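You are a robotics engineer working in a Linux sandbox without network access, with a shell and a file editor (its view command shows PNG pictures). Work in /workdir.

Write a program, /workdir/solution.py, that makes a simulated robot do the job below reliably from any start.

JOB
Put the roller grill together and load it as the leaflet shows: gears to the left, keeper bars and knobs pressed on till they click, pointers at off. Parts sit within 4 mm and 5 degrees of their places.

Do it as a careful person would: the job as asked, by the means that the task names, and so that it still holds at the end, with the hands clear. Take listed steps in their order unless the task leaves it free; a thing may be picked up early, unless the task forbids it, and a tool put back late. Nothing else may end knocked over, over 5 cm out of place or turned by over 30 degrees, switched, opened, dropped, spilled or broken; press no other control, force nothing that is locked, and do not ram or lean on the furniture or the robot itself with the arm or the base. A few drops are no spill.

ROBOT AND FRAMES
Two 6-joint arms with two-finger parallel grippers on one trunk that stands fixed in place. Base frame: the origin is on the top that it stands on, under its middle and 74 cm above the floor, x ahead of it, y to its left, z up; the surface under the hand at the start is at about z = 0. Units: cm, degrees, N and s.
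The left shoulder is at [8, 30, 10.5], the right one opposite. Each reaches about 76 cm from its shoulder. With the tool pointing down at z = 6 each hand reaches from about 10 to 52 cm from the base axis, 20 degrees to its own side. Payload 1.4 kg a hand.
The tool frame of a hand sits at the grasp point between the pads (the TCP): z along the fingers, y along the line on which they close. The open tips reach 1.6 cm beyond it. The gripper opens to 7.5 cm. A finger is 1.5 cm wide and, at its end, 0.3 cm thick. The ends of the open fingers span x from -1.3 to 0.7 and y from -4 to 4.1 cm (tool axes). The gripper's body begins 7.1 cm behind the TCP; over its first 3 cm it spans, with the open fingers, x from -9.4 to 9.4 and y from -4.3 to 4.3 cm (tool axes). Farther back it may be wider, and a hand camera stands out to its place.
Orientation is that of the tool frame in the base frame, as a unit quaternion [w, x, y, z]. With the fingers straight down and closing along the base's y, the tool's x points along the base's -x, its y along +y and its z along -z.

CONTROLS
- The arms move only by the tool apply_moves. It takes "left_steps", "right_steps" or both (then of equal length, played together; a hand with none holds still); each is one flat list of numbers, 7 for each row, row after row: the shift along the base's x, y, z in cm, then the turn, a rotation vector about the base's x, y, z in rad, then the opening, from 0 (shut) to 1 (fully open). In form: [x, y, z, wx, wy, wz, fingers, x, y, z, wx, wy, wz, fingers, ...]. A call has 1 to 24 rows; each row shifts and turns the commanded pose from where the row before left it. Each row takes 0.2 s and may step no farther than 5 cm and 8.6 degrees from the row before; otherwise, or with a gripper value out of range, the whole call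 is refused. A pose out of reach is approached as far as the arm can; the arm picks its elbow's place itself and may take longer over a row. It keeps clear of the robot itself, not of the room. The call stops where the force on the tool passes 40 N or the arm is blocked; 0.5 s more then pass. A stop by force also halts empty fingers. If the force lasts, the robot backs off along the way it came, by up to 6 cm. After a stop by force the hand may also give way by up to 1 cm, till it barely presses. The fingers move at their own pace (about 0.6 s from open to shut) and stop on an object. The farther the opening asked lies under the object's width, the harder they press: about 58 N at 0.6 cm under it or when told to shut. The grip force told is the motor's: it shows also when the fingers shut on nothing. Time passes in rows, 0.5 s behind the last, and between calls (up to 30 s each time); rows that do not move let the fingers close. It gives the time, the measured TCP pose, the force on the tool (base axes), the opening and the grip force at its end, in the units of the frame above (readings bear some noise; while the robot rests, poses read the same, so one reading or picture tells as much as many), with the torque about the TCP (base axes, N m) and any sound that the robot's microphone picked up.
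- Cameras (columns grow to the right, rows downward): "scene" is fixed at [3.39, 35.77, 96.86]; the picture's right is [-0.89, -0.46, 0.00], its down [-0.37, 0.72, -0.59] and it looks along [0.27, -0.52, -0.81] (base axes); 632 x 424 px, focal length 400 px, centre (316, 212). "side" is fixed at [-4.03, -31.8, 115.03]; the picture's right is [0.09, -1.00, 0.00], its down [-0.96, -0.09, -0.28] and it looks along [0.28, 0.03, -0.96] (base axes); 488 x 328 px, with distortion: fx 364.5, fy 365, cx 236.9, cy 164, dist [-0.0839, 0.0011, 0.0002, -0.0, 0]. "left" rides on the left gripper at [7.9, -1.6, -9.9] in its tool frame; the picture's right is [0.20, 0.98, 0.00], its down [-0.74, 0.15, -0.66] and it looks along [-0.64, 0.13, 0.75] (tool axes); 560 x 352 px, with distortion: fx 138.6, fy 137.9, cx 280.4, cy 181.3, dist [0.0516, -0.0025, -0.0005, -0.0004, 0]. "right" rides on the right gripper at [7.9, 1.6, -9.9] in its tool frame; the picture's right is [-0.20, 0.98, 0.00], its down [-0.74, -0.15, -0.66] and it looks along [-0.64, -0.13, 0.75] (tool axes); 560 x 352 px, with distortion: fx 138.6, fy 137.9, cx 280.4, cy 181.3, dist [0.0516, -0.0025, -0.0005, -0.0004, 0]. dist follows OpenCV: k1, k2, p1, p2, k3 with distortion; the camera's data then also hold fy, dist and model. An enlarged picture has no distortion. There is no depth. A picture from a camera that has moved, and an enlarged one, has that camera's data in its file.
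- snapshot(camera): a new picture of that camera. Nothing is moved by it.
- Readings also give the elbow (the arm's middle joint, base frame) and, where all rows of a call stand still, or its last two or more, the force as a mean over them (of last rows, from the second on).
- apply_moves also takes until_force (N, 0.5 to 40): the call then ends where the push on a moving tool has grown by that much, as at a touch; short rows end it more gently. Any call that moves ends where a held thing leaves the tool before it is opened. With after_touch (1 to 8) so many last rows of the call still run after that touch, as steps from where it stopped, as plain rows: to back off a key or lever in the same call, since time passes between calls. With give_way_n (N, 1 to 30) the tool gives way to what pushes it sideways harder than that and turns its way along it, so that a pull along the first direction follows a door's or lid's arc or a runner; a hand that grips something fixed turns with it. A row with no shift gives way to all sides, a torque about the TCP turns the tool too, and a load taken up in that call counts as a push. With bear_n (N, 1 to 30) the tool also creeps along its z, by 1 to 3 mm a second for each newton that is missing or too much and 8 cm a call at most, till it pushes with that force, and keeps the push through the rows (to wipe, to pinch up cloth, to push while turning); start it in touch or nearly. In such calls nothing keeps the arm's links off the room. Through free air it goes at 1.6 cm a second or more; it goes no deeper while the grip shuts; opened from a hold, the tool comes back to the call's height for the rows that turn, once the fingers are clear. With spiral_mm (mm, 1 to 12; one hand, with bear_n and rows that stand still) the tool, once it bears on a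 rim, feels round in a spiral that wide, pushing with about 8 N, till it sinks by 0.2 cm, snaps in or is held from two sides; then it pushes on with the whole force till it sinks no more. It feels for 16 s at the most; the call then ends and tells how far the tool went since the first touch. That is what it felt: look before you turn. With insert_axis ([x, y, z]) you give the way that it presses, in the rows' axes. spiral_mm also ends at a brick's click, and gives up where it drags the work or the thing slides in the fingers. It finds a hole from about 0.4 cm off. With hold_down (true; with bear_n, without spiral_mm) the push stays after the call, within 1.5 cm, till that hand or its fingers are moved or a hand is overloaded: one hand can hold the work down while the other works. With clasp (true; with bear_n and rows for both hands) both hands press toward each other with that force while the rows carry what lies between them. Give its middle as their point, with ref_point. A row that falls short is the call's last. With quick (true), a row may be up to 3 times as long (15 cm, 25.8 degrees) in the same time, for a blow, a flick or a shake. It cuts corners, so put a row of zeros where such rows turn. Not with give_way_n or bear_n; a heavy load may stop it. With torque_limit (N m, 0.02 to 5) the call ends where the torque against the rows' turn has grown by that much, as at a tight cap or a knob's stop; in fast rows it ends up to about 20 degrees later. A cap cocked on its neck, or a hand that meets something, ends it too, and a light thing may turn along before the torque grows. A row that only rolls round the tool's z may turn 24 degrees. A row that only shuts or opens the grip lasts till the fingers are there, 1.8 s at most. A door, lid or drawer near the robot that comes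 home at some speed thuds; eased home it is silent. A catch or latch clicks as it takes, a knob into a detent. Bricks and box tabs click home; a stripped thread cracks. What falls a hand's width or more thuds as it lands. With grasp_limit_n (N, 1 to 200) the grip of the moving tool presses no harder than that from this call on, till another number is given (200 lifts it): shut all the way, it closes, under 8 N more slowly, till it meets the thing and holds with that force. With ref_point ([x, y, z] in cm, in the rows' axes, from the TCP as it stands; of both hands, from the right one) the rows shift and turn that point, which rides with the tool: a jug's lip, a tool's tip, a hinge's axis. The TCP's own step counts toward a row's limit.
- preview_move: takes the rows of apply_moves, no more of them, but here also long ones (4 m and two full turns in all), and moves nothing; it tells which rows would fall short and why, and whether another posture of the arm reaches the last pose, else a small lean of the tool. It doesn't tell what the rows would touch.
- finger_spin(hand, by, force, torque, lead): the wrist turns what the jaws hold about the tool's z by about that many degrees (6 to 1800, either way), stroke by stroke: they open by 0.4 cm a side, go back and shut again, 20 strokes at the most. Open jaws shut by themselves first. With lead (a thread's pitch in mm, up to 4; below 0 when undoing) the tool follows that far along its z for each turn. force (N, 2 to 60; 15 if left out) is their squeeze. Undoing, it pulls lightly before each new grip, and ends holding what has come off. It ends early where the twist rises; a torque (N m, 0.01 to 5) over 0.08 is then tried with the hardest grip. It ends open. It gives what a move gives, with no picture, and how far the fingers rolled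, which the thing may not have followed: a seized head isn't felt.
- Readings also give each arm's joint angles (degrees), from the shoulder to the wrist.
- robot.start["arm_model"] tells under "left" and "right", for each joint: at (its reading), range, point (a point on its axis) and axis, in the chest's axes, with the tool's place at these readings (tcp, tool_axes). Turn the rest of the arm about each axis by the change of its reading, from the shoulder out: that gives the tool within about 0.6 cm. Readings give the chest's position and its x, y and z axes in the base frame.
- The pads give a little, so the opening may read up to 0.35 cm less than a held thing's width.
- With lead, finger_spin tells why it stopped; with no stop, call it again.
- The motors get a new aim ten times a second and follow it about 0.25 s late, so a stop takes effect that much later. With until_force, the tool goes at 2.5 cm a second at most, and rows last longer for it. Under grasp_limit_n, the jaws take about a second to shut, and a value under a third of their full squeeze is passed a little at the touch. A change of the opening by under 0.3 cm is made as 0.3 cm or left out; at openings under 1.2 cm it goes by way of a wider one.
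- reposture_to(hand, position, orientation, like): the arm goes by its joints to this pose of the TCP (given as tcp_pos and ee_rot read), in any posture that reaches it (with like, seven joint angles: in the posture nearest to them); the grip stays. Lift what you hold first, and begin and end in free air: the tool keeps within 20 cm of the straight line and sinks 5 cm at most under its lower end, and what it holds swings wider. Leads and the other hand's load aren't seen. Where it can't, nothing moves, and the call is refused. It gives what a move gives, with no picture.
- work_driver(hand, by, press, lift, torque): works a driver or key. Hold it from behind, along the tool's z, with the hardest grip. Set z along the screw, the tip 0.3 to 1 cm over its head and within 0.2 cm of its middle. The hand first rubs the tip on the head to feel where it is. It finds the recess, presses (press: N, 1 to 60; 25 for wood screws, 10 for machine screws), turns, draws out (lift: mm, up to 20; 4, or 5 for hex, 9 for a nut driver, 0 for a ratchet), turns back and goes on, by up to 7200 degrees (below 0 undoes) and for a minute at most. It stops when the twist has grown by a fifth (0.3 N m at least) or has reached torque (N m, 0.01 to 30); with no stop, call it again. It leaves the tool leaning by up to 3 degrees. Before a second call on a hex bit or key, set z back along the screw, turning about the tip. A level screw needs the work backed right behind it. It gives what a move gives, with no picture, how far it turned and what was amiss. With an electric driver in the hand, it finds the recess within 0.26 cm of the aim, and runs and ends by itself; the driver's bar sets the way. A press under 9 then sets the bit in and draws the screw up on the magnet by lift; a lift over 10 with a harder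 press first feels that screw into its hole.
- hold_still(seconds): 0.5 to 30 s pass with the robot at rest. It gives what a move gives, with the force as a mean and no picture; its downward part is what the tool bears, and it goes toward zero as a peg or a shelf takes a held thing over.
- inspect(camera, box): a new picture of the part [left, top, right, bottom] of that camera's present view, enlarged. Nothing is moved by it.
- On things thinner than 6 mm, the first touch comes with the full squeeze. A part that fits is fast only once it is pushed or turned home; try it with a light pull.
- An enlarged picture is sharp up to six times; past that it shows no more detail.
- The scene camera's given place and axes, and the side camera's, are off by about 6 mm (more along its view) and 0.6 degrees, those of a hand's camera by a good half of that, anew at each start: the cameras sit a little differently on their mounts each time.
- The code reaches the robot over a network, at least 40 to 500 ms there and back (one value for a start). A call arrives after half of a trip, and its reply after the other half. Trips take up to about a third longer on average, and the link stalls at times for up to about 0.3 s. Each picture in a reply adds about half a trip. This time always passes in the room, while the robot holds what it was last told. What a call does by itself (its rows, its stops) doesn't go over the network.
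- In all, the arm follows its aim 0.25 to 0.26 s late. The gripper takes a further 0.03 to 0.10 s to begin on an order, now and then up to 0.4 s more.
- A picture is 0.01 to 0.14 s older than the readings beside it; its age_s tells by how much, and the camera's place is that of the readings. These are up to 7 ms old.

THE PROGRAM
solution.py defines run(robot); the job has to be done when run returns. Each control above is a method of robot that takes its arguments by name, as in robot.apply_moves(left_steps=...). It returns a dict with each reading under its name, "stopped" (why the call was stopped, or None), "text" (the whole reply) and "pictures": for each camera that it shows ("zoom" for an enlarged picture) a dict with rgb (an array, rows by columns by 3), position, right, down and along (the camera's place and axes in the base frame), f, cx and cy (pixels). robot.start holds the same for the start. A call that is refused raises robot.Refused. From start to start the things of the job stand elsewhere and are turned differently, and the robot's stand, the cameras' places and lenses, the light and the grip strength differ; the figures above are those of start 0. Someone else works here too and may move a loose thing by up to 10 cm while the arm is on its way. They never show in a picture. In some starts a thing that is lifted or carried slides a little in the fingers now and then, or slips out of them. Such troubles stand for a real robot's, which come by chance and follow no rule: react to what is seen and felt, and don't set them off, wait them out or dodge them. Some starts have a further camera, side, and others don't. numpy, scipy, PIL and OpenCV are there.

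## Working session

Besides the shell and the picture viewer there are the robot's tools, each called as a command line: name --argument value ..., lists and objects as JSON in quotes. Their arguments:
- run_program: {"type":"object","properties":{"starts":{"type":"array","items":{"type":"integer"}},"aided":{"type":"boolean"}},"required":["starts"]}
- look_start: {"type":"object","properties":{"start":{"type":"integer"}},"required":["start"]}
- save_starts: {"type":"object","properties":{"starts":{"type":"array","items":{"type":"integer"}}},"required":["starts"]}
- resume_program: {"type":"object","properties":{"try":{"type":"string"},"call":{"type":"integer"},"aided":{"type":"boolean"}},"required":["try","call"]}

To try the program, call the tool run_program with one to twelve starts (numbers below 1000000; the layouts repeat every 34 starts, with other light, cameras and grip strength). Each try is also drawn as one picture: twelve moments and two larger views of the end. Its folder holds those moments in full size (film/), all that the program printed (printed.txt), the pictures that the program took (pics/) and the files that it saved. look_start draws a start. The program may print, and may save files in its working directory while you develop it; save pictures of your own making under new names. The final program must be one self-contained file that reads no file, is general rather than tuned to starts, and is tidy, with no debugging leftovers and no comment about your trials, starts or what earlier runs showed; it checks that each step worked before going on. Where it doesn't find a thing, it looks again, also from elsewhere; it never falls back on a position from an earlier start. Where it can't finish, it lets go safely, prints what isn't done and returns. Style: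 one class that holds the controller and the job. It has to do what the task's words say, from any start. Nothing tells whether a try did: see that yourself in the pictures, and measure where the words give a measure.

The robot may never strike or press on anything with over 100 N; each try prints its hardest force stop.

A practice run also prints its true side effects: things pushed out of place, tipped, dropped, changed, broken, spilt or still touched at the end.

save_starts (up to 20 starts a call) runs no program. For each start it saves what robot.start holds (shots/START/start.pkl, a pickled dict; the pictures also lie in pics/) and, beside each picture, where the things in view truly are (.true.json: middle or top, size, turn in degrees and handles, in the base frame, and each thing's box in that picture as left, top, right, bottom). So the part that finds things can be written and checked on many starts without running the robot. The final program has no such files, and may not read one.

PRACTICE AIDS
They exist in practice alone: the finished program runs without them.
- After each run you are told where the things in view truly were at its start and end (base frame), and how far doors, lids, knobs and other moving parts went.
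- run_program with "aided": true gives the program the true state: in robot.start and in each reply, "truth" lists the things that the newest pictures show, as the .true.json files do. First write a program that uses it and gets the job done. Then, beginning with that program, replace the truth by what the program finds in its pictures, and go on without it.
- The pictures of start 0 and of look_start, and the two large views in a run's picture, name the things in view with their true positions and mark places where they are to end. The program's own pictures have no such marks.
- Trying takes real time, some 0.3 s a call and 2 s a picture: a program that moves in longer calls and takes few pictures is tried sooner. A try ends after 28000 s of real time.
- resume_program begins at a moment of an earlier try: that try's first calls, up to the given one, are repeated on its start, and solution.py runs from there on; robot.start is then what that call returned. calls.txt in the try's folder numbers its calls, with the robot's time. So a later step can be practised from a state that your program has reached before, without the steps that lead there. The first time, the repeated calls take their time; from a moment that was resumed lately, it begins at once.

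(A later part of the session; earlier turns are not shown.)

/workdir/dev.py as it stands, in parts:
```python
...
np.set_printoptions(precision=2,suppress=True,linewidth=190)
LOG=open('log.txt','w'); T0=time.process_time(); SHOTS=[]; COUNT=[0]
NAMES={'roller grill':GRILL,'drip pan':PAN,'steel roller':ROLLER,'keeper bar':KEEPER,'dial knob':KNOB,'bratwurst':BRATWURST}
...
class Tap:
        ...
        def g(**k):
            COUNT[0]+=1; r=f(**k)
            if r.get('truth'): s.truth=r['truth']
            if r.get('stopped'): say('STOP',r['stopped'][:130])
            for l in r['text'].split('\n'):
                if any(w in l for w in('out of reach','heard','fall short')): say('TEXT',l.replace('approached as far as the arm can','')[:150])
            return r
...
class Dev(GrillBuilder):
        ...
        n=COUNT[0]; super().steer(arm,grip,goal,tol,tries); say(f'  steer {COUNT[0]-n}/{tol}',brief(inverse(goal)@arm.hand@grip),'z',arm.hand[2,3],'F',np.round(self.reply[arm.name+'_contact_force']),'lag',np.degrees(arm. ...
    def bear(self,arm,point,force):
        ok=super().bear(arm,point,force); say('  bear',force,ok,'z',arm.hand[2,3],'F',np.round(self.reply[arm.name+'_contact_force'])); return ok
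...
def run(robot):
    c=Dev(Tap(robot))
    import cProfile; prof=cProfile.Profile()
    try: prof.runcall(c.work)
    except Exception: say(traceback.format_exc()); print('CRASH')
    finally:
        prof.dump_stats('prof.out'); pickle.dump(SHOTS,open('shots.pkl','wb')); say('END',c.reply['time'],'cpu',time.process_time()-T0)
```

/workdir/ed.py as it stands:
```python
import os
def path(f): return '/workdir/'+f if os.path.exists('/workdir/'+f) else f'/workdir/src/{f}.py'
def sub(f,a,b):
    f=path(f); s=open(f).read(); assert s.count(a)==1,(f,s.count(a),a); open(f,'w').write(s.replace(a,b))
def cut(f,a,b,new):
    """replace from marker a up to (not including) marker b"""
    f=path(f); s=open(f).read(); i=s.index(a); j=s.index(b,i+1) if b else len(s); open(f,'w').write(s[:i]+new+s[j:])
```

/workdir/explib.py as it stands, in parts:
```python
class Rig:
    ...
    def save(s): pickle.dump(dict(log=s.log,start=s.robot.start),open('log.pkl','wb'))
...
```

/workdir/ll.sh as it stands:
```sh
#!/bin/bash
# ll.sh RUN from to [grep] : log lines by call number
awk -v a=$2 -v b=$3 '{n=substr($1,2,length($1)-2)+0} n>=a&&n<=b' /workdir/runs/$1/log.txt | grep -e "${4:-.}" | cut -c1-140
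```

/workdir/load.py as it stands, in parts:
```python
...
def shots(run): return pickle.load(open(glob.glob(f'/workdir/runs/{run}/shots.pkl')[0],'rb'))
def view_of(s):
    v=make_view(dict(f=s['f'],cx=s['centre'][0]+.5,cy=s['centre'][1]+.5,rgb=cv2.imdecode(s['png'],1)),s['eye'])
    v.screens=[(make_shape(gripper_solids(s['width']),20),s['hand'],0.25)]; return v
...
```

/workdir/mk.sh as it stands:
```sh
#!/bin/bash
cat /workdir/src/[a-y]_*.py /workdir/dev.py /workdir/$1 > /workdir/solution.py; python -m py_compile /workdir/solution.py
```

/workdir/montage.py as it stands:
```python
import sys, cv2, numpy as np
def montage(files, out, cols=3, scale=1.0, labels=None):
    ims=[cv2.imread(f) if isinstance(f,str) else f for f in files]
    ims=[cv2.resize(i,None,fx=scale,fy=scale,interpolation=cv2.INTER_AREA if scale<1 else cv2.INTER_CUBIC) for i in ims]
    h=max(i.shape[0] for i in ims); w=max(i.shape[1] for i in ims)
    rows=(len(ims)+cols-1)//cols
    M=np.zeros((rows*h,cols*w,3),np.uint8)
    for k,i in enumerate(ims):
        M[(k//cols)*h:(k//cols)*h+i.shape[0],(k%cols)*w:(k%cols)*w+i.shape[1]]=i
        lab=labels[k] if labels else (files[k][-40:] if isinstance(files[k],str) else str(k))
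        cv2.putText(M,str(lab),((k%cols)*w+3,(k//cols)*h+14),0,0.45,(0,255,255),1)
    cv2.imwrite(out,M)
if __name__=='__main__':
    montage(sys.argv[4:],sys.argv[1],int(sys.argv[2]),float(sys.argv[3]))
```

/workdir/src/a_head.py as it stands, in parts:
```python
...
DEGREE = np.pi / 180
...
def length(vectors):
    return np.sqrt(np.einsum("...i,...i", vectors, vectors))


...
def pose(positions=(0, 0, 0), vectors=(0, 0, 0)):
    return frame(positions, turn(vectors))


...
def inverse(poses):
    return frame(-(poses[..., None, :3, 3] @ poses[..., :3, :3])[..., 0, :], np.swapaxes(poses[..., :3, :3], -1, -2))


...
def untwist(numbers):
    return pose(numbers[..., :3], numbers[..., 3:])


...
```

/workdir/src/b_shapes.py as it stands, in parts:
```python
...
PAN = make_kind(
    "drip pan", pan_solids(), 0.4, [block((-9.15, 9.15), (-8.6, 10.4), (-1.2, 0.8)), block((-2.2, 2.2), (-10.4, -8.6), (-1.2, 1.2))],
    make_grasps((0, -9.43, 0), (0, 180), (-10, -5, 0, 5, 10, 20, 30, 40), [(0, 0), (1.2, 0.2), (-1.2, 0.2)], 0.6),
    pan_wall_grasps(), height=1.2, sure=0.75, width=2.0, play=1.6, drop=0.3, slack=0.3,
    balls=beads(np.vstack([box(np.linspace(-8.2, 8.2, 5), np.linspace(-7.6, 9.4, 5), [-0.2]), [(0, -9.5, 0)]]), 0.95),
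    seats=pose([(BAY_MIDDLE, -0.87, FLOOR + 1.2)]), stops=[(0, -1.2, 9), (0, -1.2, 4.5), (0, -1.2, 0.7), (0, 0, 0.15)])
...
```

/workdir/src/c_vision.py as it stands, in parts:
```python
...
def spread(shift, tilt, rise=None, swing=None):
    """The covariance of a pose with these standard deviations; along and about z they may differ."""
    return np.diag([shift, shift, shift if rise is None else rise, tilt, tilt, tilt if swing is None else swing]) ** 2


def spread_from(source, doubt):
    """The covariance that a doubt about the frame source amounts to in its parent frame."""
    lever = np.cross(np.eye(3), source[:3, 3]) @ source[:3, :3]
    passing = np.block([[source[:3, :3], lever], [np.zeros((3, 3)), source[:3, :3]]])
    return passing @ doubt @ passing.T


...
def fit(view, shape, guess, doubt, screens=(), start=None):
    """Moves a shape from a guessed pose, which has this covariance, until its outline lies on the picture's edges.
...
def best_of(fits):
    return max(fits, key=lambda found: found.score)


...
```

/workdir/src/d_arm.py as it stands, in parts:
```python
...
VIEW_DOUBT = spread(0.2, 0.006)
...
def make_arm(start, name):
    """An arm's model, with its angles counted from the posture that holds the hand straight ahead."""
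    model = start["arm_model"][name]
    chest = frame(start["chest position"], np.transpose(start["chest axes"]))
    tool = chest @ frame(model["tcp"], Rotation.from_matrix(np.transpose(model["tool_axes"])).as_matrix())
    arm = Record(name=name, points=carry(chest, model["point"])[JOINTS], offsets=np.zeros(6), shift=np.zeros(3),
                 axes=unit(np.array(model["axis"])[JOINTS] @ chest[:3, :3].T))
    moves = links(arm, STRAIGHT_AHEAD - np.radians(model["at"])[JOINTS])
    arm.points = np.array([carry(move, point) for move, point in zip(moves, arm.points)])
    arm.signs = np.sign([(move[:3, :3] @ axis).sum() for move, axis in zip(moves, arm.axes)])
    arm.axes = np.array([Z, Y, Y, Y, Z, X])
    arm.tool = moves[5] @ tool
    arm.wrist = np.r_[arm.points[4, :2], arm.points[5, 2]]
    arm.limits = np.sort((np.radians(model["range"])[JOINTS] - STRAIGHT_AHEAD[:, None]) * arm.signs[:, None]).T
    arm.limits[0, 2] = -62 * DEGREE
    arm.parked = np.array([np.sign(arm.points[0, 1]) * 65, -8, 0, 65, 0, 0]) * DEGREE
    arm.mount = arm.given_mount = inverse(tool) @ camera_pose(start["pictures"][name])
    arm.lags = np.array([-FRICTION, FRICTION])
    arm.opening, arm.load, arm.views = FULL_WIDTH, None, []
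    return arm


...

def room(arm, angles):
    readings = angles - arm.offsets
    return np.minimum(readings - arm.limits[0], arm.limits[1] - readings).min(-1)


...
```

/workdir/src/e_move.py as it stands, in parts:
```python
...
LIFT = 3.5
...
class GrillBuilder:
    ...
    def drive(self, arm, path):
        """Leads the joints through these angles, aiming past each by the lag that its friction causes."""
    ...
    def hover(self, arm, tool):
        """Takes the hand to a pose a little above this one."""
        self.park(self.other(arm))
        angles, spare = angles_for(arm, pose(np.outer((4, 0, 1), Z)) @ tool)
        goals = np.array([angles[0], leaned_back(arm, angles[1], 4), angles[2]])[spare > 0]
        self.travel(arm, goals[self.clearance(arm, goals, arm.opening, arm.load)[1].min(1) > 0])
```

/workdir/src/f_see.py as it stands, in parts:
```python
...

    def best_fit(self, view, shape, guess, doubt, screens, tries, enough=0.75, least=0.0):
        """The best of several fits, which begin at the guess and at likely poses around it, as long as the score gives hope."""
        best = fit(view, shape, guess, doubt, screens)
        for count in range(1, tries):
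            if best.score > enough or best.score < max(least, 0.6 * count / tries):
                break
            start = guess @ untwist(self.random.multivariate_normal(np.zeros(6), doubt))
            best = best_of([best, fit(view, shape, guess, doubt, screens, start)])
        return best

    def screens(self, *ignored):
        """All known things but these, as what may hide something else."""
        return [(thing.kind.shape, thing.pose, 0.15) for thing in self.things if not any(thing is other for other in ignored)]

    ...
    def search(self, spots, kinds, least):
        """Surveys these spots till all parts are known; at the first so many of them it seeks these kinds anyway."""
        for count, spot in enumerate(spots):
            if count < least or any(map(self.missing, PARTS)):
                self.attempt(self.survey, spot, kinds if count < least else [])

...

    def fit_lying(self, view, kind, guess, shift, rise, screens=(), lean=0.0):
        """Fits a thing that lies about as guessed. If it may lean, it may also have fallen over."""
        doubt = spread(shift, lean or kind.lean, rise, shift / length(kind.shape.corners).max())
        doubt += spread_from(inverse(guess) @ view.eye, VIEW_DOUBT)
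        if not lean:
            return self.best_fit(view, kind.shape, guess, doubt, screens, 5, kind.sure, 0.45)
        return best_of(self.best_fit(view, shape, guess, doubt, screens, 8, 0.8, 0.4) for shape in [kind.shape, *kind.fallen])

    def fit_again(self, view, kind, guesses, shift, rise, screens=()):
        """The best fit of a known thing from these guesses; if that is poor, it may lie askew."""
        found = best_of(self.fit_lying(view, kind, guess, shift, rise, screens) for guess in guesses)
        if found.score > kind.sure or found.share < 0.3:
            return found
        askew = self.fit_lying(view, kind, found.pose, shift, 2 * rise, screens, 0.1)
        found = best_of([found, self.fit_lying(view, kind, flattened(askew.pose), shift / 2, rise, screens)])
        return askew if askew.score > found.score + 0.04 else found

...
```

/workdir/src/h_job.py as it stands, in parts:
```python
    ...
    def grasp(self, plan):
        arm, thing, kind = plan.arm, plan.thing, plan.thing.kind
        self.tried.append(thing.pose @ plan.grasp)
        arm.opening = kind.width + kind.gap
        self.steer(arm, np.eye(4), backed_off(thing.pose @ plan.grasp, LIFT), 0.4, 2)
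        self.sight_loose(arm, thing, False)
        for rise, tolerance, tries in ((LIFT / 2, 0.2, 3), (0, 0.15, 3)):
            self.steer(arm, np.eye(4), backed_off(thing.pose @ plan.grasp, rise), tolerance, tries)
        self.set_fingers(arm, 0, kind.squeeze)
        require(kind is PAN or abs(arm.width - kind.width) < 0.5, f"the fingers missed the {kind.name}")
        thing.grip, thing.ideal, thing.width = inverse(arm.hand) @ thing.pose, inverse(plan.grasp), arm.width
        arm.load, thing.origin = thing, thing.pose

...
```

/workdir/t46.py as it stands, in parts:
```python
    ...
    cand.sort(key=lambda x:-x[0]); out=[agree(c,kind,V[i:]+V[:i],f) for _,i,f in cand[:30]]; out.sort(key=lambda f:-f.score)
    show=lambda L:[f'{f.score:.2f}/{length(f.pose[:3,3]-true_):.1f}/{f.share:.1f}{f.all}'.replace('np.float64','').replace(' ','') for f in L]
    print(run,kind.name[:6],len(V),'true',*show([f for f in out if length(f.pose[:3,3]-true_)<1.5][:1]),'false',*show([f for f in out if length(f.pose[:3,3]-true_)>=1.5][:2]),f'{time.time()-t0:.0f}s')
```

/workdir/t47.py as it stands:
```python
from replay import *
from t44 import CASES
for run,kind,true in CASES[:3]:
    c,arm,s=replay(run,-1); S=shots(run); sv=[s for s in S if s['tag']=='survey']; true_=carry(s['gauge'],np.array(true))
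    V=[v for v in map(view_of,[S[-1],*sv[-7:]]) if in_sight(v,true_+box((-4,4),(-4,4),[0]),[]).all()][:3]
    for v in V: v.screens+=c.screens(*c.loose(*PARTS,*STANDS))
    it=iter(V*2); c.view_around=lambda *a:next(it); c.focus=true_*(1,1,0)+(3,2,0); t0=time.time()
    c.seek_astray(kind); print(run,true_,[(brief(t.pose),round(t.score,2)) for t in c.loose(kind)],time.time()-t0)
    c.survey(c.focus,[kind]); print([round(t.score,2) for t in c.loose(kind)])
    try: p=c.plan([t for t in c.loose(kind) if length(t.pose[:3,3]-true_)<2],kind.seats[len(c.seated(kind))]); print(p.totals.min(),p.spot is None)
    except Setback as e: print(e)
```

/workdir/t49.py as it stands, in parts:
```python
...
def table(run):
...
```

```bash
cd /workdir && cat src/c_vision.py | sed -n 1,135p; cat load.py
```

```text
# ---------------------------------------------------------------- fitting shapes to pictures

SECTOR = 15 * DEGREE


def camera_pose(picture):
    axes = np.transpose([picture["right"], picture["down"], picture["along"]])
    return frame(picture["position"], Rotation.from_matrix(axes).as_matrix())


def make_view(picture, eye):
    """An undistorted picture that was taken from the pose eye."""
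    colours = picture["rgb"].astype(np.float32) + 25
    return Record(eye=eye, f=picture["f"], centre=np.array([picture["cx"], picture["cy"]]) - 0.5, colours=colours, screens=[],
                  blurred=functools.cache(lambda width: cv2.GaussianBlur(colours, (0, 0), width)))


def project(view, points):
    """The pixels of points in the camera's frame."""
    return view.centre + view.f * points[..., :2] / np.maximum(points[..., 2:], 1e-3)


def sample(image, pixels):
    pixels = pixels.astype(np.float32)
    return cv2.remap(image, pixels[..., 0], pixels[..., 1], cv2.INTER_LINEAR, borderMode=cv2.BORDER_REPLICATE)


def spread(shift, tilt, rise=None, swing=None):
    """The covariance of a pose with these standard deviations; along and about z they may differ."""
    return np.diag([shift, shift, shift if rise is None else rise, tilt, tilt, tilt if swing is None else swing]) ** 2


def spread_from(source, doubt):
    """The covariance that a doubt about the frame source amounts to in its parent frame."""
    lever = np.cross(np.eye(3), source[:3, 3]) @ source[:3, :3]
    passing = np.block([[source[:3, :3], lever], [np.zeros((3, 3)), source[:3, :3]]])
    return passing @ doubt @ passing.T


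def in_sight(view, points, screens):
    """Which of these points lie in the picture and behind none of the screens (shape, pose, growth)."""
    local = carry(inverse(view.eye), points)
    pixels = project(view, local)
    result = (local[:, 2] > 1.5) & (pixels > 3).all(1) & (pixels < np.subtract(view.colours.shape[1::-1], 4)).all(1)
    for shape, place, grow in screens:
        back = inverse(place)
        result[result] = ~hidden(shape, carry(back, view.eye[:3, 3]), carry(back, points[result]), grow)
    return result


def outline(shape, eye, most):
    """Up to so many of the shape's edge samples that show from an eye in its frame.

    Edges of a rare direction or tone tell the most, so they get more weight.
    """
    rays = eye - shape.points
    first, second = (rays * shape.first).sum(1) > 0, (rays * shape.second).sum(1) > 0
    rim = first != second
    chosen = np.flatnonzero(rim | (first & second & ((shape.first * shape.second).sum(1) < 0.75)))
    stride = int(len(chosen) / most) + 1
    chosen = chosen[::stride]
    chosen = chosen[~hidden(shape, eye, shape.points[chosen])]
    steps, tones = shape.steps[chosen] * stride, shape.tones[chosen] * rim[chosen, None]
    groups = np.abs(steps).argmax(1) + 3 * tones.any(1)
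    return Record(points=shape.points[chosen], steps=steps, tones=tones, outward=shape.first[chosen] + shape.second[chosen],
                  rarity=(np.bincount(groups, length(steps))[groups] + 2) ** -0.5)


def seen_outline(view, shape, place, screens, most):
    """The part of a shape's outline that the view shows, with its share of the whole."""
    line = outline(shape, carry(inverse(place), view.eye[:3, 3]), most)
    shown = in_sight(view, carry(place, line.points), [*view.screens, *screens])
    return Record(share=shown.sum() / max(len(shown), 1), **{name: values[shown] for name, values in vars(line).items()})


def find_edges(view, line, place, blur):
    """The picture's edges across each sample of an outline, and how a small move of the shape shifts the samples."""
    local = inverse(view.eye) @ place
    points = carry(local, line.points)
    pixels = project(view, points)
    along = 10 * (project(view, carry(local, line.points + line.steps / 10)) - pixels)
    across = unit(along) @ [[0, 1], [-1, 0]]
    across[((project(view, carry(local, line.points + line.outward / 50)) - pixels) * across).sum(1) < 0] *= -1
    stride = max(1, round(blur / 1.5) / 2)
    offsets = stride * np.arange(-int(3 * blur / stride) - 3, int(3 * blur / stride) + 4)
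    image = view.blurred(0.7 * stride)
    aside = unit(along) * np.clip(length(along) / 3, 0.5, 2.5)[:, None]
    profiles = sum(sample(image, (pixels + k * aside)[:, None] + across[:, None] * offsets[:, None]) for k in (-1, 0, 1))
    change = (profiles[:, :-2] - profiles[:, 2:]) / ndimage.uniform_filter1d(profiles.mean(2), 7, axis=1)[:, 1:-1, None]
    strength = np.where(line.tones.any(1)[:, None], np.maximum((change * line.tones[:, None]).sum(2), 0), length(change))
    before, here, after = strength[:, :-2], strength[:, 1:-1], strength[:, 2:]
    peaks = (here > before) & (here >= after)
    pull = (view.f / points[:, 2:] * np.c_[across, -(across * points[:, :2]).sum(1) / points[:, 2]]) @ local[:3, :3]
    return Record(offsets=offsets[2:-2] + peaks * stride / 2 * (before - after) / np.minimum(before - 2 * here + after, -1e-9),
                  weights=peaks * here ** 2 / (here ** 2 + 0.08 ** 2) * (0.3 + 0.7 * here / (here.max(1, keepdims=True) + 1e-9)),
                  sizes=np.minimum(length(along) / 4 / stride, 1), slopes=np.c_[pull, np.cross(line.points, pull)])


def fit(view, shape, guess, doubt, screens=(), start=None):
    """Moves a shape from a guessed pose, which has this covariance, until its outline lies on the picture's edges.

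    The score is the share of the visible outline that has found an edge.
    """
    place, prior = guess if start is None else start, np.linalg.inv(doubt)
    lever = length(shape.corners).max() / 2
    slack = np.sqrt(np.diag(doubt)[:3].max() + lever ** 2 * np.diag(doubt)[3:].max())
    blur = np.clip(view.f * slack / length(guess[:3, 3] - view.eye[:3, 3]), 2, 20)
    blurs = np.geomspace(blur, 1, int(2 * np.log(blur)) + 2)
    for count, blur in enumerate(blurs):
        if count == 0 or count == len(blurs) - 2:
            line = seen_outline(view, shape, place, screens, 400 if blur > 2 else 1500)
        if len(line.points) < 10:
            return Record(shape=shape, pose=guess, doubt=doubt, score=0.0, share=0.0)
        edges = find_edges(view, line, place, blur)
        strayed, step = twist(inverse(guess) @ place), np.zeros(6)
        for _ in range(6):
            near = edges.weights * np.exp(-0.5 * ((edges.offsets - (edges.slopes @ step)[:, None]) / blur) ** 2)
            found = near.sum(1) / (near.sum(1) + 0.15)
            trusted = edges.slopes.T * found * edges.sizes / (2 * blur) ** 2
            knowledge = trusted @ edges.slopes + prior
            step = np.linalg.solve(knowledge, trusted @ ((near * edges.offsets).sum(1) / (near.sum(1) + 1e-9)) - prior @ strayed)
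        place = place @ untwist(step)
    score = np.average(found, weights=edges.sizes * line.rarity)
    return Record(shape=shape, pose=place, doubt=np.linalg.inv(knowledge), score=score, share=line.share)


def best_of(fits):
    return max(fits, key=lambda found: found.score)


def edge_maps(view, middle, span, scale):
    """The view laid onto the level plane around a point, as a function that gives its edges of a tone and direction."""
    steps = (np.arange(int(span * scale) + 1) - span * scale / 2) / scale
    points = middle + np.dstack([*np.meshgrid(steps, steps), np.zeros((len(steps),) * 2)])
    pixels = project(view, carry(inverse(view.eye), points))
import os; os.environ["OMP_NUM_THREADS"]=os.environ["OPENBLAS_NUM_THREADS"]="1"
import pickle,glob,time,sys
for _f in ('a_head','b_shapes','c_vision','d_arm'): exec(open(f'/workdir/src/{_f}.py').read())
from montage import montage
np.set_printoptions(precision=2,suppress=True,linewidth=190)
KINDS={k.name:k.shape for k in (GRILL,LEAFLET,PAN,ROLLER,KEEPER,KNOB,BRATWURST)}; KINDS.update({k.name:k.shape for k in (FINGERS,REST,BOARD)})
def shots(run): return pickle.load(open(glob.glob(f'/workdir/runs/{run}/shots.pkl')[0],'rb'))
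def view_of(s):
    v=make_view(dict(f=s['f'],cx=s['centre'][0]+.5,cy=s['centre'][1]+.5,rgb=cv2.imdecode(s['png'],1)),s['eye'])
    v.screens=[(make_shape(gripper_solids(s['width']),20),s['hand'],0.25)]; return v
def brief(T): t=twist(T); return np.r_[t[:3],np.degrees(t[3:])]
def overlay(view,shape,place,screens=(),im=None,col=(0,255,0),z=1):
    if im is None: im=cv2.resize(np.ascontiguousarray((view.colours-25).astype(np.uint8)[:,:,::-1]),None,fx=z,fy=z,interpolation=cv2.INTER_CUBIC)
    l=seen_outline(view,shape,place,screens,700)
    for u in ((project(view,carry(inverse(view.eye)@place,l.points))+0.5)*z).astype(int): im[u[1],u[0]:u[0]+1+(z>1)]=col
    return im
def true_pose(t):
    c=np.array(t['centre'],float)
    if t['name']=='roller grill': c[2]=0
    return pose(c,Z*np.radians(t['yaw']))
```

```bash
cd /workdir && cat > t53.py <<'E'
from load import *
import re
K={'drip pan':1.2,'keeper bar':0.7,'knob':1.0}; out={k:[] for k in K}
for f in sorted(glob.glob('runs/0[34][0-9]_*/log.txt')):
    if f[5:8] not in('030','031','040'): continue
    prev=''
    for l in open(f):
        m=re.search(r'PLAN (.*?) (left|right) [\d.]+ \[(.*?)\]',l)
        if m and m[1] in K and 'first' in prev: out[m[1]].append((round(float(m[3].split()[2])-K[m[1]],1),f[5:-8],l.split()[0]))
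        prev=l
for k,v in out.items(): v.sort(); print(k,len(v),np.percentile([x[0] for x in v],[10,50,90]),v[:4],v[-3:])
S=shots('040_start52'); rng=np.random.default_rng(0)
for i in(29,30,31):
    s=S[i]; v=view_of(s); g=s['fits'][-1]['pose']; res=[]
    for k in range(40):
        r=fit(v,PAN.shape,g,spread(1,0.01,1,0.03),(),g@pose(rng.normal((0,0,1),1)))
        res.append((round(r.score,2),*r.pose[:3,3].round(1)))
    print(i,sorted(set(res),reverse=True)[:1],[tuple(map(float,x)) for x in sorted(set(res),reverse=True)[::4]][:6])
E
python t53.py | sed 's/np.float64//g' | cut -c1-330
```

```text
drip pan 28 [-0.33  0.1   1.6 ] [(-1.8, '040_start52', '[126]'), (-1.7, '030_start3', '[119]'), (-0.4, '030_start1', '[104]'), (-0.3, '030_start10', '[102]')] [(1.6, '031_start15', '[291]'), (1.7, '031_start15', '[275]'), (6.7, '031_start15', '[569]')]
keeper bar 29 [-0.2   0.2   8.14] [(-0.3, '030_start10', '[420]'), (-0.3, '031_start18', '[767]'), (-0.2, '031_start21', '[430]'), (-0.2, '040_start50', '[425]')] [(8.3, '031_start14', '[492]'), (8.8, '031_start14', '[504]'), (9.2, '031_start14', '[496]')]
knob 47 [-0.5  -0.1   0.44] [(-0.6, '030_start10', '[504]'), (-0.6, '030_start10', '[516]'), (-0.6, '040_start49', '[534]'), (-0.5, '030_start10', '[492]')] [(0.5, '040_start49', '[566]'), (0.5, '040_start65', '[693]'), (0.9, '031_start25', '[507]')]
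29 [((0.73), (29.4), (-17.1), (1.3))] [(0.73, 29.4, -17.1, 1.3), (0.49, 29.6, -15.4, -0.2)]
30 [((0.75), (29.9), (-17.1), (1.3))] [(0.75, 29.9, -17.1, 1.3)]
31 [((0.73), (29.5), (-17.0), (1.1))] [(0.73, 29.5, -17.0, 1.1), (0.65, 29.9, -17.3, -0.6)]
```

```bash
cd /workdir && cat > p15.py <<'E'
from ed import *
cut('f_see','    def best_fit(','    def screens(','''    def best_fit(self, view, shape, guess, doubt, screens, tries, enough=0.75, least=0.0, lowest=-np.inf):
        """The best of several fits, which begin at the guess and at likely poses around it, as long as the score gives hope."""
        fits = []
        for count in range(1, tries + 1):
            start = guess @ untwist(self.random.multivariate_normal(np.zeros(6), doubt)) if fits else guess
            fits.append(fit(view, shape, guess, doubt, screens, start))
            fits[-1].score -= 0.1 * (fits[-1].pose[2, 3] < lowest)
            if not max(least, 0.6 * count / tries) <= best_of(fits).score <= enough:
                break
        return best_of(fits)

''')
cut('f_see','    def fit_lying(','    def fit_again(','''    def fit_lying(self, view, kind, guess, shift, rise, screens=(), lean=0.0):
        """Fits a thing that lies about as guessed, but not sunk into the table. If it may lean, it may also have fallen over."""
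        guess = pose(max(kind.height - 0.3 - guess[2, 3], 0) * Z) @ guess
        doubt = spread(shift, lean or kind.lean, rise, shift / length(kind.shape.corners).max())
        doubt += spread_from(inverse(guess) @ view.eye, VIEW_DOUBT)
        shapes, effort = ([kind.shape, *kind.fallen], (8, 0.8, 0.4)) if lean else ([kind.shape], (5, kind.sure, 0.45))
        return best_of(self.best_fit(view, shape, guess, doubt, screens, *effort, kind.height - 1.1) for shape in shapes)

''')
sub('d_arm','-62 * DEGREE','-58 * DEGREE')
sub('d_arm','''def room(arm, angles):
    readings = angles - arm.offsets
    return np.minimum(readings - arm.limits[0], arm.limits[1] - readings).min(-1)''','''def room(arm, angles):
    """How far the joints keep from their ends. The elbow's room counts half, as an outstretched arm is unsteady."""
    readings = angles - arm.offsets
    return np.minimum((readings - arm.limits[0]) * (1, 1, 0.5, 1, 1, 1), arm.limits[1] - readings).min(-1)''')
sub('e_move','angles[2]])[spare > 0]','angles[2]])[spare > (3 * DEGREE, 0, 0)]')
E
python p15.py; for a in "48 352 362" "53 404 413" "61 463 472"; do set -- $a; ./ll.sh 040_start$1 $2 $3 | cut -c1-120; done;  ./ll.sh 040_start48 622 643 "knob\|seat\|bear\|TEXT\|fing" | cut -c1-120
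```

```text
[354]  v79 first [0.79, 0.7, 0.81, 0.79, 0.8] [-0.48 -0.98 -0.41 0 0 -1]
[354] PLAN keeper bar left 4.52 [33.1 -20.1 1 90]
[358]  v80 first [0.81, 0.76] [0.2 -0.14 0.16 0 0 0.6]
[360]   steer 2/0.4 [-0.05 -0.18 0.12 0.3 -0.3 -0.5] z 5.62 F [0 -0 -1] lag [0.3 -1.4 -0.2 -1.5 1 -0.5] q [-73 60 -54 68
[361]  v81 keeper 0.20/1.00 [0.21 -0.02 0.01 0.1 -0 1.1]
[361]  v81 keeper 0.23/1.00 [0.07 -0.01 -0.01 0 -0.5 0.4]
[361]  v81 keeper 0.19/1.00 [0 -0.11 0.07 1.1 0.5 0.4]
[361]  v81 keeper 0.22/1.00 [0.01 -0.01 -0 0.1 -0 0.1]
[361] SETBACK in bring : the keeper bar isn't where it was seen @ fetch grasp sight_loose sight_loose
[405]  v89 grill 0.77/0.67 [-0.06 0.22 0.03 0.3 0 -0]
[405]  v89 keeper 0.68/0.62 [0.03 0.01 0.01 -0.4 -0.1 -0.2]
[405] CHECK keeper bar [0.03 0.01 0.01 -0.4 -0.1 -0.2]
[405] PLAN keeper bar right 0.20 [33 -60 0.7 105]
[410]  v90 first [0.85] [0.3 0.18 0.02 0 0 -0.5]
[411]   steer 1/0.4 [0.05 -0.05 -0.01 0.1 -0.2 0.2] z 5.47 F [0 -0 1] lag [-0.4 1.3 1.2 -1.5 1.2 0.9]
[412]  v91 keeper 0.14/1.00 [-0.36 -0.09 0.04 -0 0.2 -0.6]
[412]  v91 keeper 0.14/1.00 [-0.01 -0.07 0.02 0.7 2.3 -0.4]
[412]  v91 keeper 0.14/1.00 [0.1 -0.06 -0.01 1.5 2.6 -0]
[412]  v91 keeper 0.14/1.00 [-0.1 -0.03 0.01 -0 0.1 -0.3]
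[412] SETBACK in bring : the keeper bar isn't where it was seen @ fetch grasp sight_loose sight_loose
[464]  v97 grill 0.79/0.59 [0 0.03 0.08 0.3 0.2 0.1]
[464]  v97 roller 0.78/0.75 [0.09 0.01 0.02 -0 -0 -0.2]
[464] CHECK roller [0.09 0.01 0.02 -0 -0 -0.2]
[464] PLAN keeper bar right 1.00 [36.9 -57.8 0.7 78]
[469]  v98 first [0.85] [-0.04 0.34 -0 0 0 -0.2]
[470]   steer 1/0.4 [0.06 0.02 -0.08 0.1 -0.1 -0.1] z 5.53 F [1 -0 1] lag [-0.3 1.4 0.3 -0.7 1.2 -0.9]
[471]  v99 keeper 0.23/0.97 [0.27 0.06 -0.03 -0.1 0 1.5]
[471]  v99 keeper 0.22/0.92 [-0.07 0.15 -0.05 2.5 -5.2 1.1]
[471]  v99 keeper 0.27/0.78 [-0.08 0.18 -0.23 8.6 -3.8 1.4]
[471]  v99 keeper 0.23/0.90 [-0.12 -0.07 -0.04 0.1 0.1 0.4]
[471] SETBACK in bring : the keeper bar isn't where it was seen @ fetch grasp sight_loose sight_loose
[624]  v141 knob 0.80/0.83 [0.09 -0.06 0.42 0.3 0.1 5.3]
[624] CHECK knob [0.09 -0.06 0.42 0.3 0.1 5.3]
[629]  v143 knob 0.83/0.84 [0.1 -0.06 0.31 -0.4 0.8 5.2]
[629] CHECK knob [0.1 -0.06 0.31 -0.4 0.8 5.2]
[638]  v146 knob 0.84/0.81 [-0.01 -0.14 0.35 0.2 -0.4 5.2]
[638] CHECK knob [-0.01 -0.14 0.35 0.2 -0.4 5.2]
[642]  v148 knob 0.82/1.00 [0.05 -0.01 0.45 -0 0.1 5.6]
[642] CHECK knob [0.05 -0.01 0.45 -0 0.1 5.6]
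[642] SETBACK in bring : the knob doesn't sit in its place @ confirm
```

```bash
cd /workdir && ./ll.sh 040_start48 596 623 "knob\|seat\|bear\|TEXT\|fing" | cut -c1-120 | tail -22; echo; ./ll.sh 040_start65 745 759  | cut -c1-150; ./ll.sh 040_start65 930 945  | cut -c1-150;
```

```text
[599]  v133 knob 0.82/0.53 [-0.06 -0.02 -0.02 0.1 0.3 0.1]
[599]  seat [-0.08 0.13 1.94 -0.1 1 -0.1]
[603]  v135 knob 0.82/0.54 [-0 -0.02 -0.01 -0.1 0.4 0]
[603]  seat [0.13 -0.04 1.26 -0.1 0.6 -0.3]
[609]  v137 knob 0.81/0.54 [-0.02 -0.02 -0.01 -0.1 0.2 0]
[609]  seat [-0.03 0.03 1.18 0.2 1.1 -0]
[613]   bear 8 True z 11.81 F [-1 -0 11]
[614] TEXT heard: snap
[614]   bear 13 True z 11.65 F [-1 -0 17]
[615]   bear 0 True z 11.84 F [-0 -2 2]
[617]  v139 knob 0.84/0.36 [0 -0.04 0 0.1 0 0.1]
[617]  seat [0.04 -0.04 0.06 0.1 0.1 -0.4]
[618]   fingers 4.10 -> 4.05 0.00
[619]   fingers 4.10 -> 4.05 0.00

[748]  v167 first [0.83] [0.19 -0.36 0.27 0 -0.5 -0.2]
[750]   steer 2/0.4 [0.56 0.23 0.57 -0.6 0.6 0.1] z 6.44 F [4 -4 0] lag [-0.5 -1.9 -0.1 -0.9 1 -0.9] q [-36 48 -37 49 11 -35]
[751]  v168 bratwu 0.70/0.85 [-0.06 0.23 0.22 -0.5 -4.9 -0.1]
[751]  v168 bratwu 0.73/0.84 [-0 -0.01 0.06 -2.1 -0.6 -0.1]
[751]  v168 bratwu 0.72/0.84 [-0.03 0 0 -0.8 -5 0]
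[754]   steer 3/0.2 [0.19 0.05 0.1 -0.1 0.4 -0.1] z 5.59 F [2 -1 -1] lag [-0.5 -2.6 0.7 -1.7 -0.9 -0.7] q [-37 44 -25 37 14 -34]
[757]   steer 3/0.15 [-0.51 -0.23 -0.38 0.2 -0.8 -0.3] z 4.76 F [2 -2 0] lag [-0.4 -2.4 0.7 -1.7 1.2 -0.7] q [-37 45 -25 34 14 -34]
[758]   fingers 0.00 -> 0.03 0.00
[758] SETBACK in bring : the fingers missed the bratwurst @ fetch grasp
[759]   fingers 1.03 -> 1.04 0.10
[932]  v206 first [0.83] [-0.29 -0.25 -0.39 -0 -1.1 0.8]
[932] PLAN bratwurst right 10.46 [64.3 -5.7 0.9 99]
[936]  v207 first [0.83] [-0.02 -0.03 0 -0 -0.2 0]
[937]   steer 1/0.4 [-0.14 -0.08 -0.23 -0.2 -0 -0.3] z 5.26 F [1 0 2] lag [-0.4 1.7 1.3 -1.8 1 -0.8]
[938]  v208 bratwu 0.82/0.97 [0.07 0.1 -0.09 -0.2 -0.2 0.1]
[940]   steer 2/0.2 [-0.06 -0.18 0.02 0.4 -0.1 -0.3] z 3.52 F [-4 -1 -1] lag [0.2 1.8 -0.9 -1.4 -1 0.8]
[943]   steer 3/0.15 [-0.3 -0.56 -0.34 0.6 -0.6 -0.3] z 2.61 F [2 1 -2] lag [0.4 -2.3 -0.5 0.7 -1.2 0.6] q [20 54 -33 33 25 -79]
[944]   fingers 0.00 -> 0.01 0.10
[944] SETBACK in bring : the fingers missed the bratwurst @ fetch grasp
[945]   fingers 1.01 -> 1.01 0.00
```

```bash
cd /workdir && cat > t54.py <<'E'
import glob,re,sys,numpy as np,collections
np.set_printoptions(precision=2,suppress=True,linewidth=170)
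D=collections.defaultdict(list)
for f in sorted(sum((glob.glob(f'runs/{r}_*/log.txt') for r in sys.argv[1:]),[])):
    L=open(f).read().split('\n')
    for i,l in enumerate(L):
        if 'fingers 0.00 ->' in l and 'steer' in L[i-1]:
            miss=list(map(float,re.search(r'\[([^\]]*)\] z',L[i-1])[1].split())); z=float(re.search(r'\] z (\S+)',L[i-1])[1])
            kind=next(re.search(r'PLAN (\w+)',x)[1] for x in L[i::-1] if 'PLAN' in x)
            nxt=[]
            for x in L[i+1:i+4]:
                m=re.search(r'v\d+ \w+( p)? ([\d.]+)/[\d.]+ \[(.*?)\]',x)
                if m: nxt=list(map(float,m[3].split()))
                else: break
            slip=any('left the tool' in x for x in L[i:i+12])
            D[kind].append((f[5:-8]+l.split()[0],miss,nxt,float(l.split()[4]),slip))
for k,v in D.items():
    M=np.array([x[1] for x in v]); N=np.array([x[2] for x in v if x[2]])
    print(k,len(v),'miss |x,y,z| 50/95',np.percentile(np.abs(M[:,:3]),[50,95],axis=0).ravel(),'inhand z 2/10/50/90/98',np.percentile(N[:,2],[2,10,50,90,98]),'width',np.percentile([x[3] for x in v],[2,50,98]))
    if k=='bratwurst':
        for x in v:
            if x[4] or x[3]<1.9 or (x[2] and x[2][2]<-0.55): print('   ',x[0],np.array(x[1][:3]),np.array(x[2][:3]),x[3],x[4])
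E
python t54.py 030 031 038 040
```

```text
drip 61 miss |x,y,z| 50/95 [0.06 0.09 0.06 0.21 0.26 0.2 ] inhand z 2/10/50/90/98 [-0.72 -0.2  -0.04  0.09  0.14] width [0.25 2.06 2.07]
roller 202 miss |x,y,z| 50/95 [0.05 0.04 0.07 0.18 0.13 0.29] inhand z 2/10/50/90/98 [-0.23 -0.17 -0.02  0.11  0.18] width [2.48 2.5  2.52]
keeper 92 miss |x,y,z| 50/95 [0.06 0.04 0.05 0.16 0.18 0.12] inhand z 2/10/50/90/98 [-0.18 -0.1  -0.    0.12  0.18] width [1.48 1.51 1.53]
knob 95 miss |x,y,z| 50/95 [0.07 0.05 0.09 0.27 0.29 0.42] inhand z 2/10/50/90/98 [-0.21 -0.11  0.02  0.18  0.29] width [2.92 3.06 3.09]
bratwurst 159 miss |x,y,z| 50/95 [0.06 0.05 0.09 0.3  0.28 0.27] inhand z 2/10/50/90/98 [-0.47 -0.27 -0.11  0.05  0.2 ] width [1.99 2.07 2.15]
    030_start2[737] [-0.04  0.02 -0.05] [-0.1   0.01 -0.16] 2.05 True
    030_start5[695] [ 0.05 -0.06  0.17] [] 2.07 True
    038_start26[854] [ 0.05 -0.41 -0.11] [-0.02 -0.02 -0.18] 2.1 True
    038_start26[886] [ 0.02 -0.31 -0.17] [] 2.03 True
    038_start26[911] [-0.02  0.46 -0.1 ] [] 2.05 True
    038_start31[1175] [-0.03  0.07  0.09] [ 0.02 -0.05 -0.01] 2.15 True
    040_start38[664] [0.15 0.33 0.1 ] [ 0.35 -0.18 -0.71] 2.05 False
    040_start48[738] [-0.02 -0.   -0.05] [-0.17 -0.05 -0.29] 2.06 True
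    040_start61[774] [-0.07  0.06 -0.07] [-0.12 -0.    0.04] 2.05 True
    040_start65[758] [-0.51 -0.23 -0.38] [] 0.03 False
    040_start65[944] [-0.3  -0.56 -0.34] [] 0.01 False
```

```bash
cd /workdir && python - <<'E'
from ed import *
sub('h_job','((LIFT / 2, 0.2, 3), (0, 0.15, 3))','((LIFT / 2, 0.2, 4), (0, 0.15, 5))')
sub('dev.py','''    def bear(self''','''    def drive(self,arm,path):
        q0,a0,l0=arm.readings,arm.aim,arm.lags.copy(); super().drive(arm,path)
        DRIVES.append(np.r_[COUNT[0],arm is self.arms[1],bool(arm.load),len(path),q0,a0,path[-1]-arm.offsets,arm.readings,arm.aim,path[max(len(path)-3,0)]-arm.offsets,l0.ravel()])
    def bear(self''')
sub('dev.py','SHOTS=[];','SHOTS=[]; DRIVES=[];')
sub('dev.py',"prof.dump_stats('prof.out');","prof.dump_stats('prof.out'); np.save('drives.npy',DRIVES);")
E
./mk.sh x0.py; python mock.py 26 31 8; python t47.py 2>&1 | tail -8 | cut -c1-200
```

```text
26 dr: R1 | ro: R2 R2 L3 L2 L1 | ke: R1 R0 | kn: L1 L3 | br: R3 R2 R3 R14 16s
31 dr: R8>L1 | ro: L0 L1 L1 L1 L1 | ke: R4>L0 R1 | kn: L12>L0 L22>L0 | br: L3 R5 R4 R11 25s
8 dr: R6 | ro: L1 L1 L1 L1 L1 | ke: R1 R0 | kn: L6>R1 L7 | br: R2 R2 R4 R14 14s
[np.float64(0.78)]
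1.5299434862670866 True
037_start28 [44.57 31.    6.  ] [(array([ 28.38,  36.85,   2.59,  -0.25,  -0.26, -86.54]), 0.8), (array([ 33.2 ,  36.78,   2.72,  -0.21,  -0.22, -87.13]), 0.8), (array([  17.97,   39.21,    1.67,   -0
[0.8, 0.8, 0.8, np.float64(0.71)]
1.1648614680739713 True
037_start29 [26.19 -4.85  9.2 ] [(array([ 16.88,  16.88,   1.45,   0.02,   0.02, -90.17]), 0.8), (array([ 25.79,  -5.03,   9.39, -11.07,   0.81, 171.31]), np.float64(0.76))] 17.40762686729431
[0.8, np.float64(0.8)]
2.1763303609215177 True
```

```bash
cd /workdir && wc -l src/*.py solution.py && ls runs | tail -5
```

```text
   179 src/a_head.py
   226 src/b_shapes.py
   192 src/c_vision.py
   117 src/d_arm.py
   241 src/e_move.py
   336 src/f_see.py
    84 src/g_plan.py
   269 src/h_job.py
  1747 solution.py
  3391 total
040_start61
040_start65
041_start43
042_start43
042_start9
```

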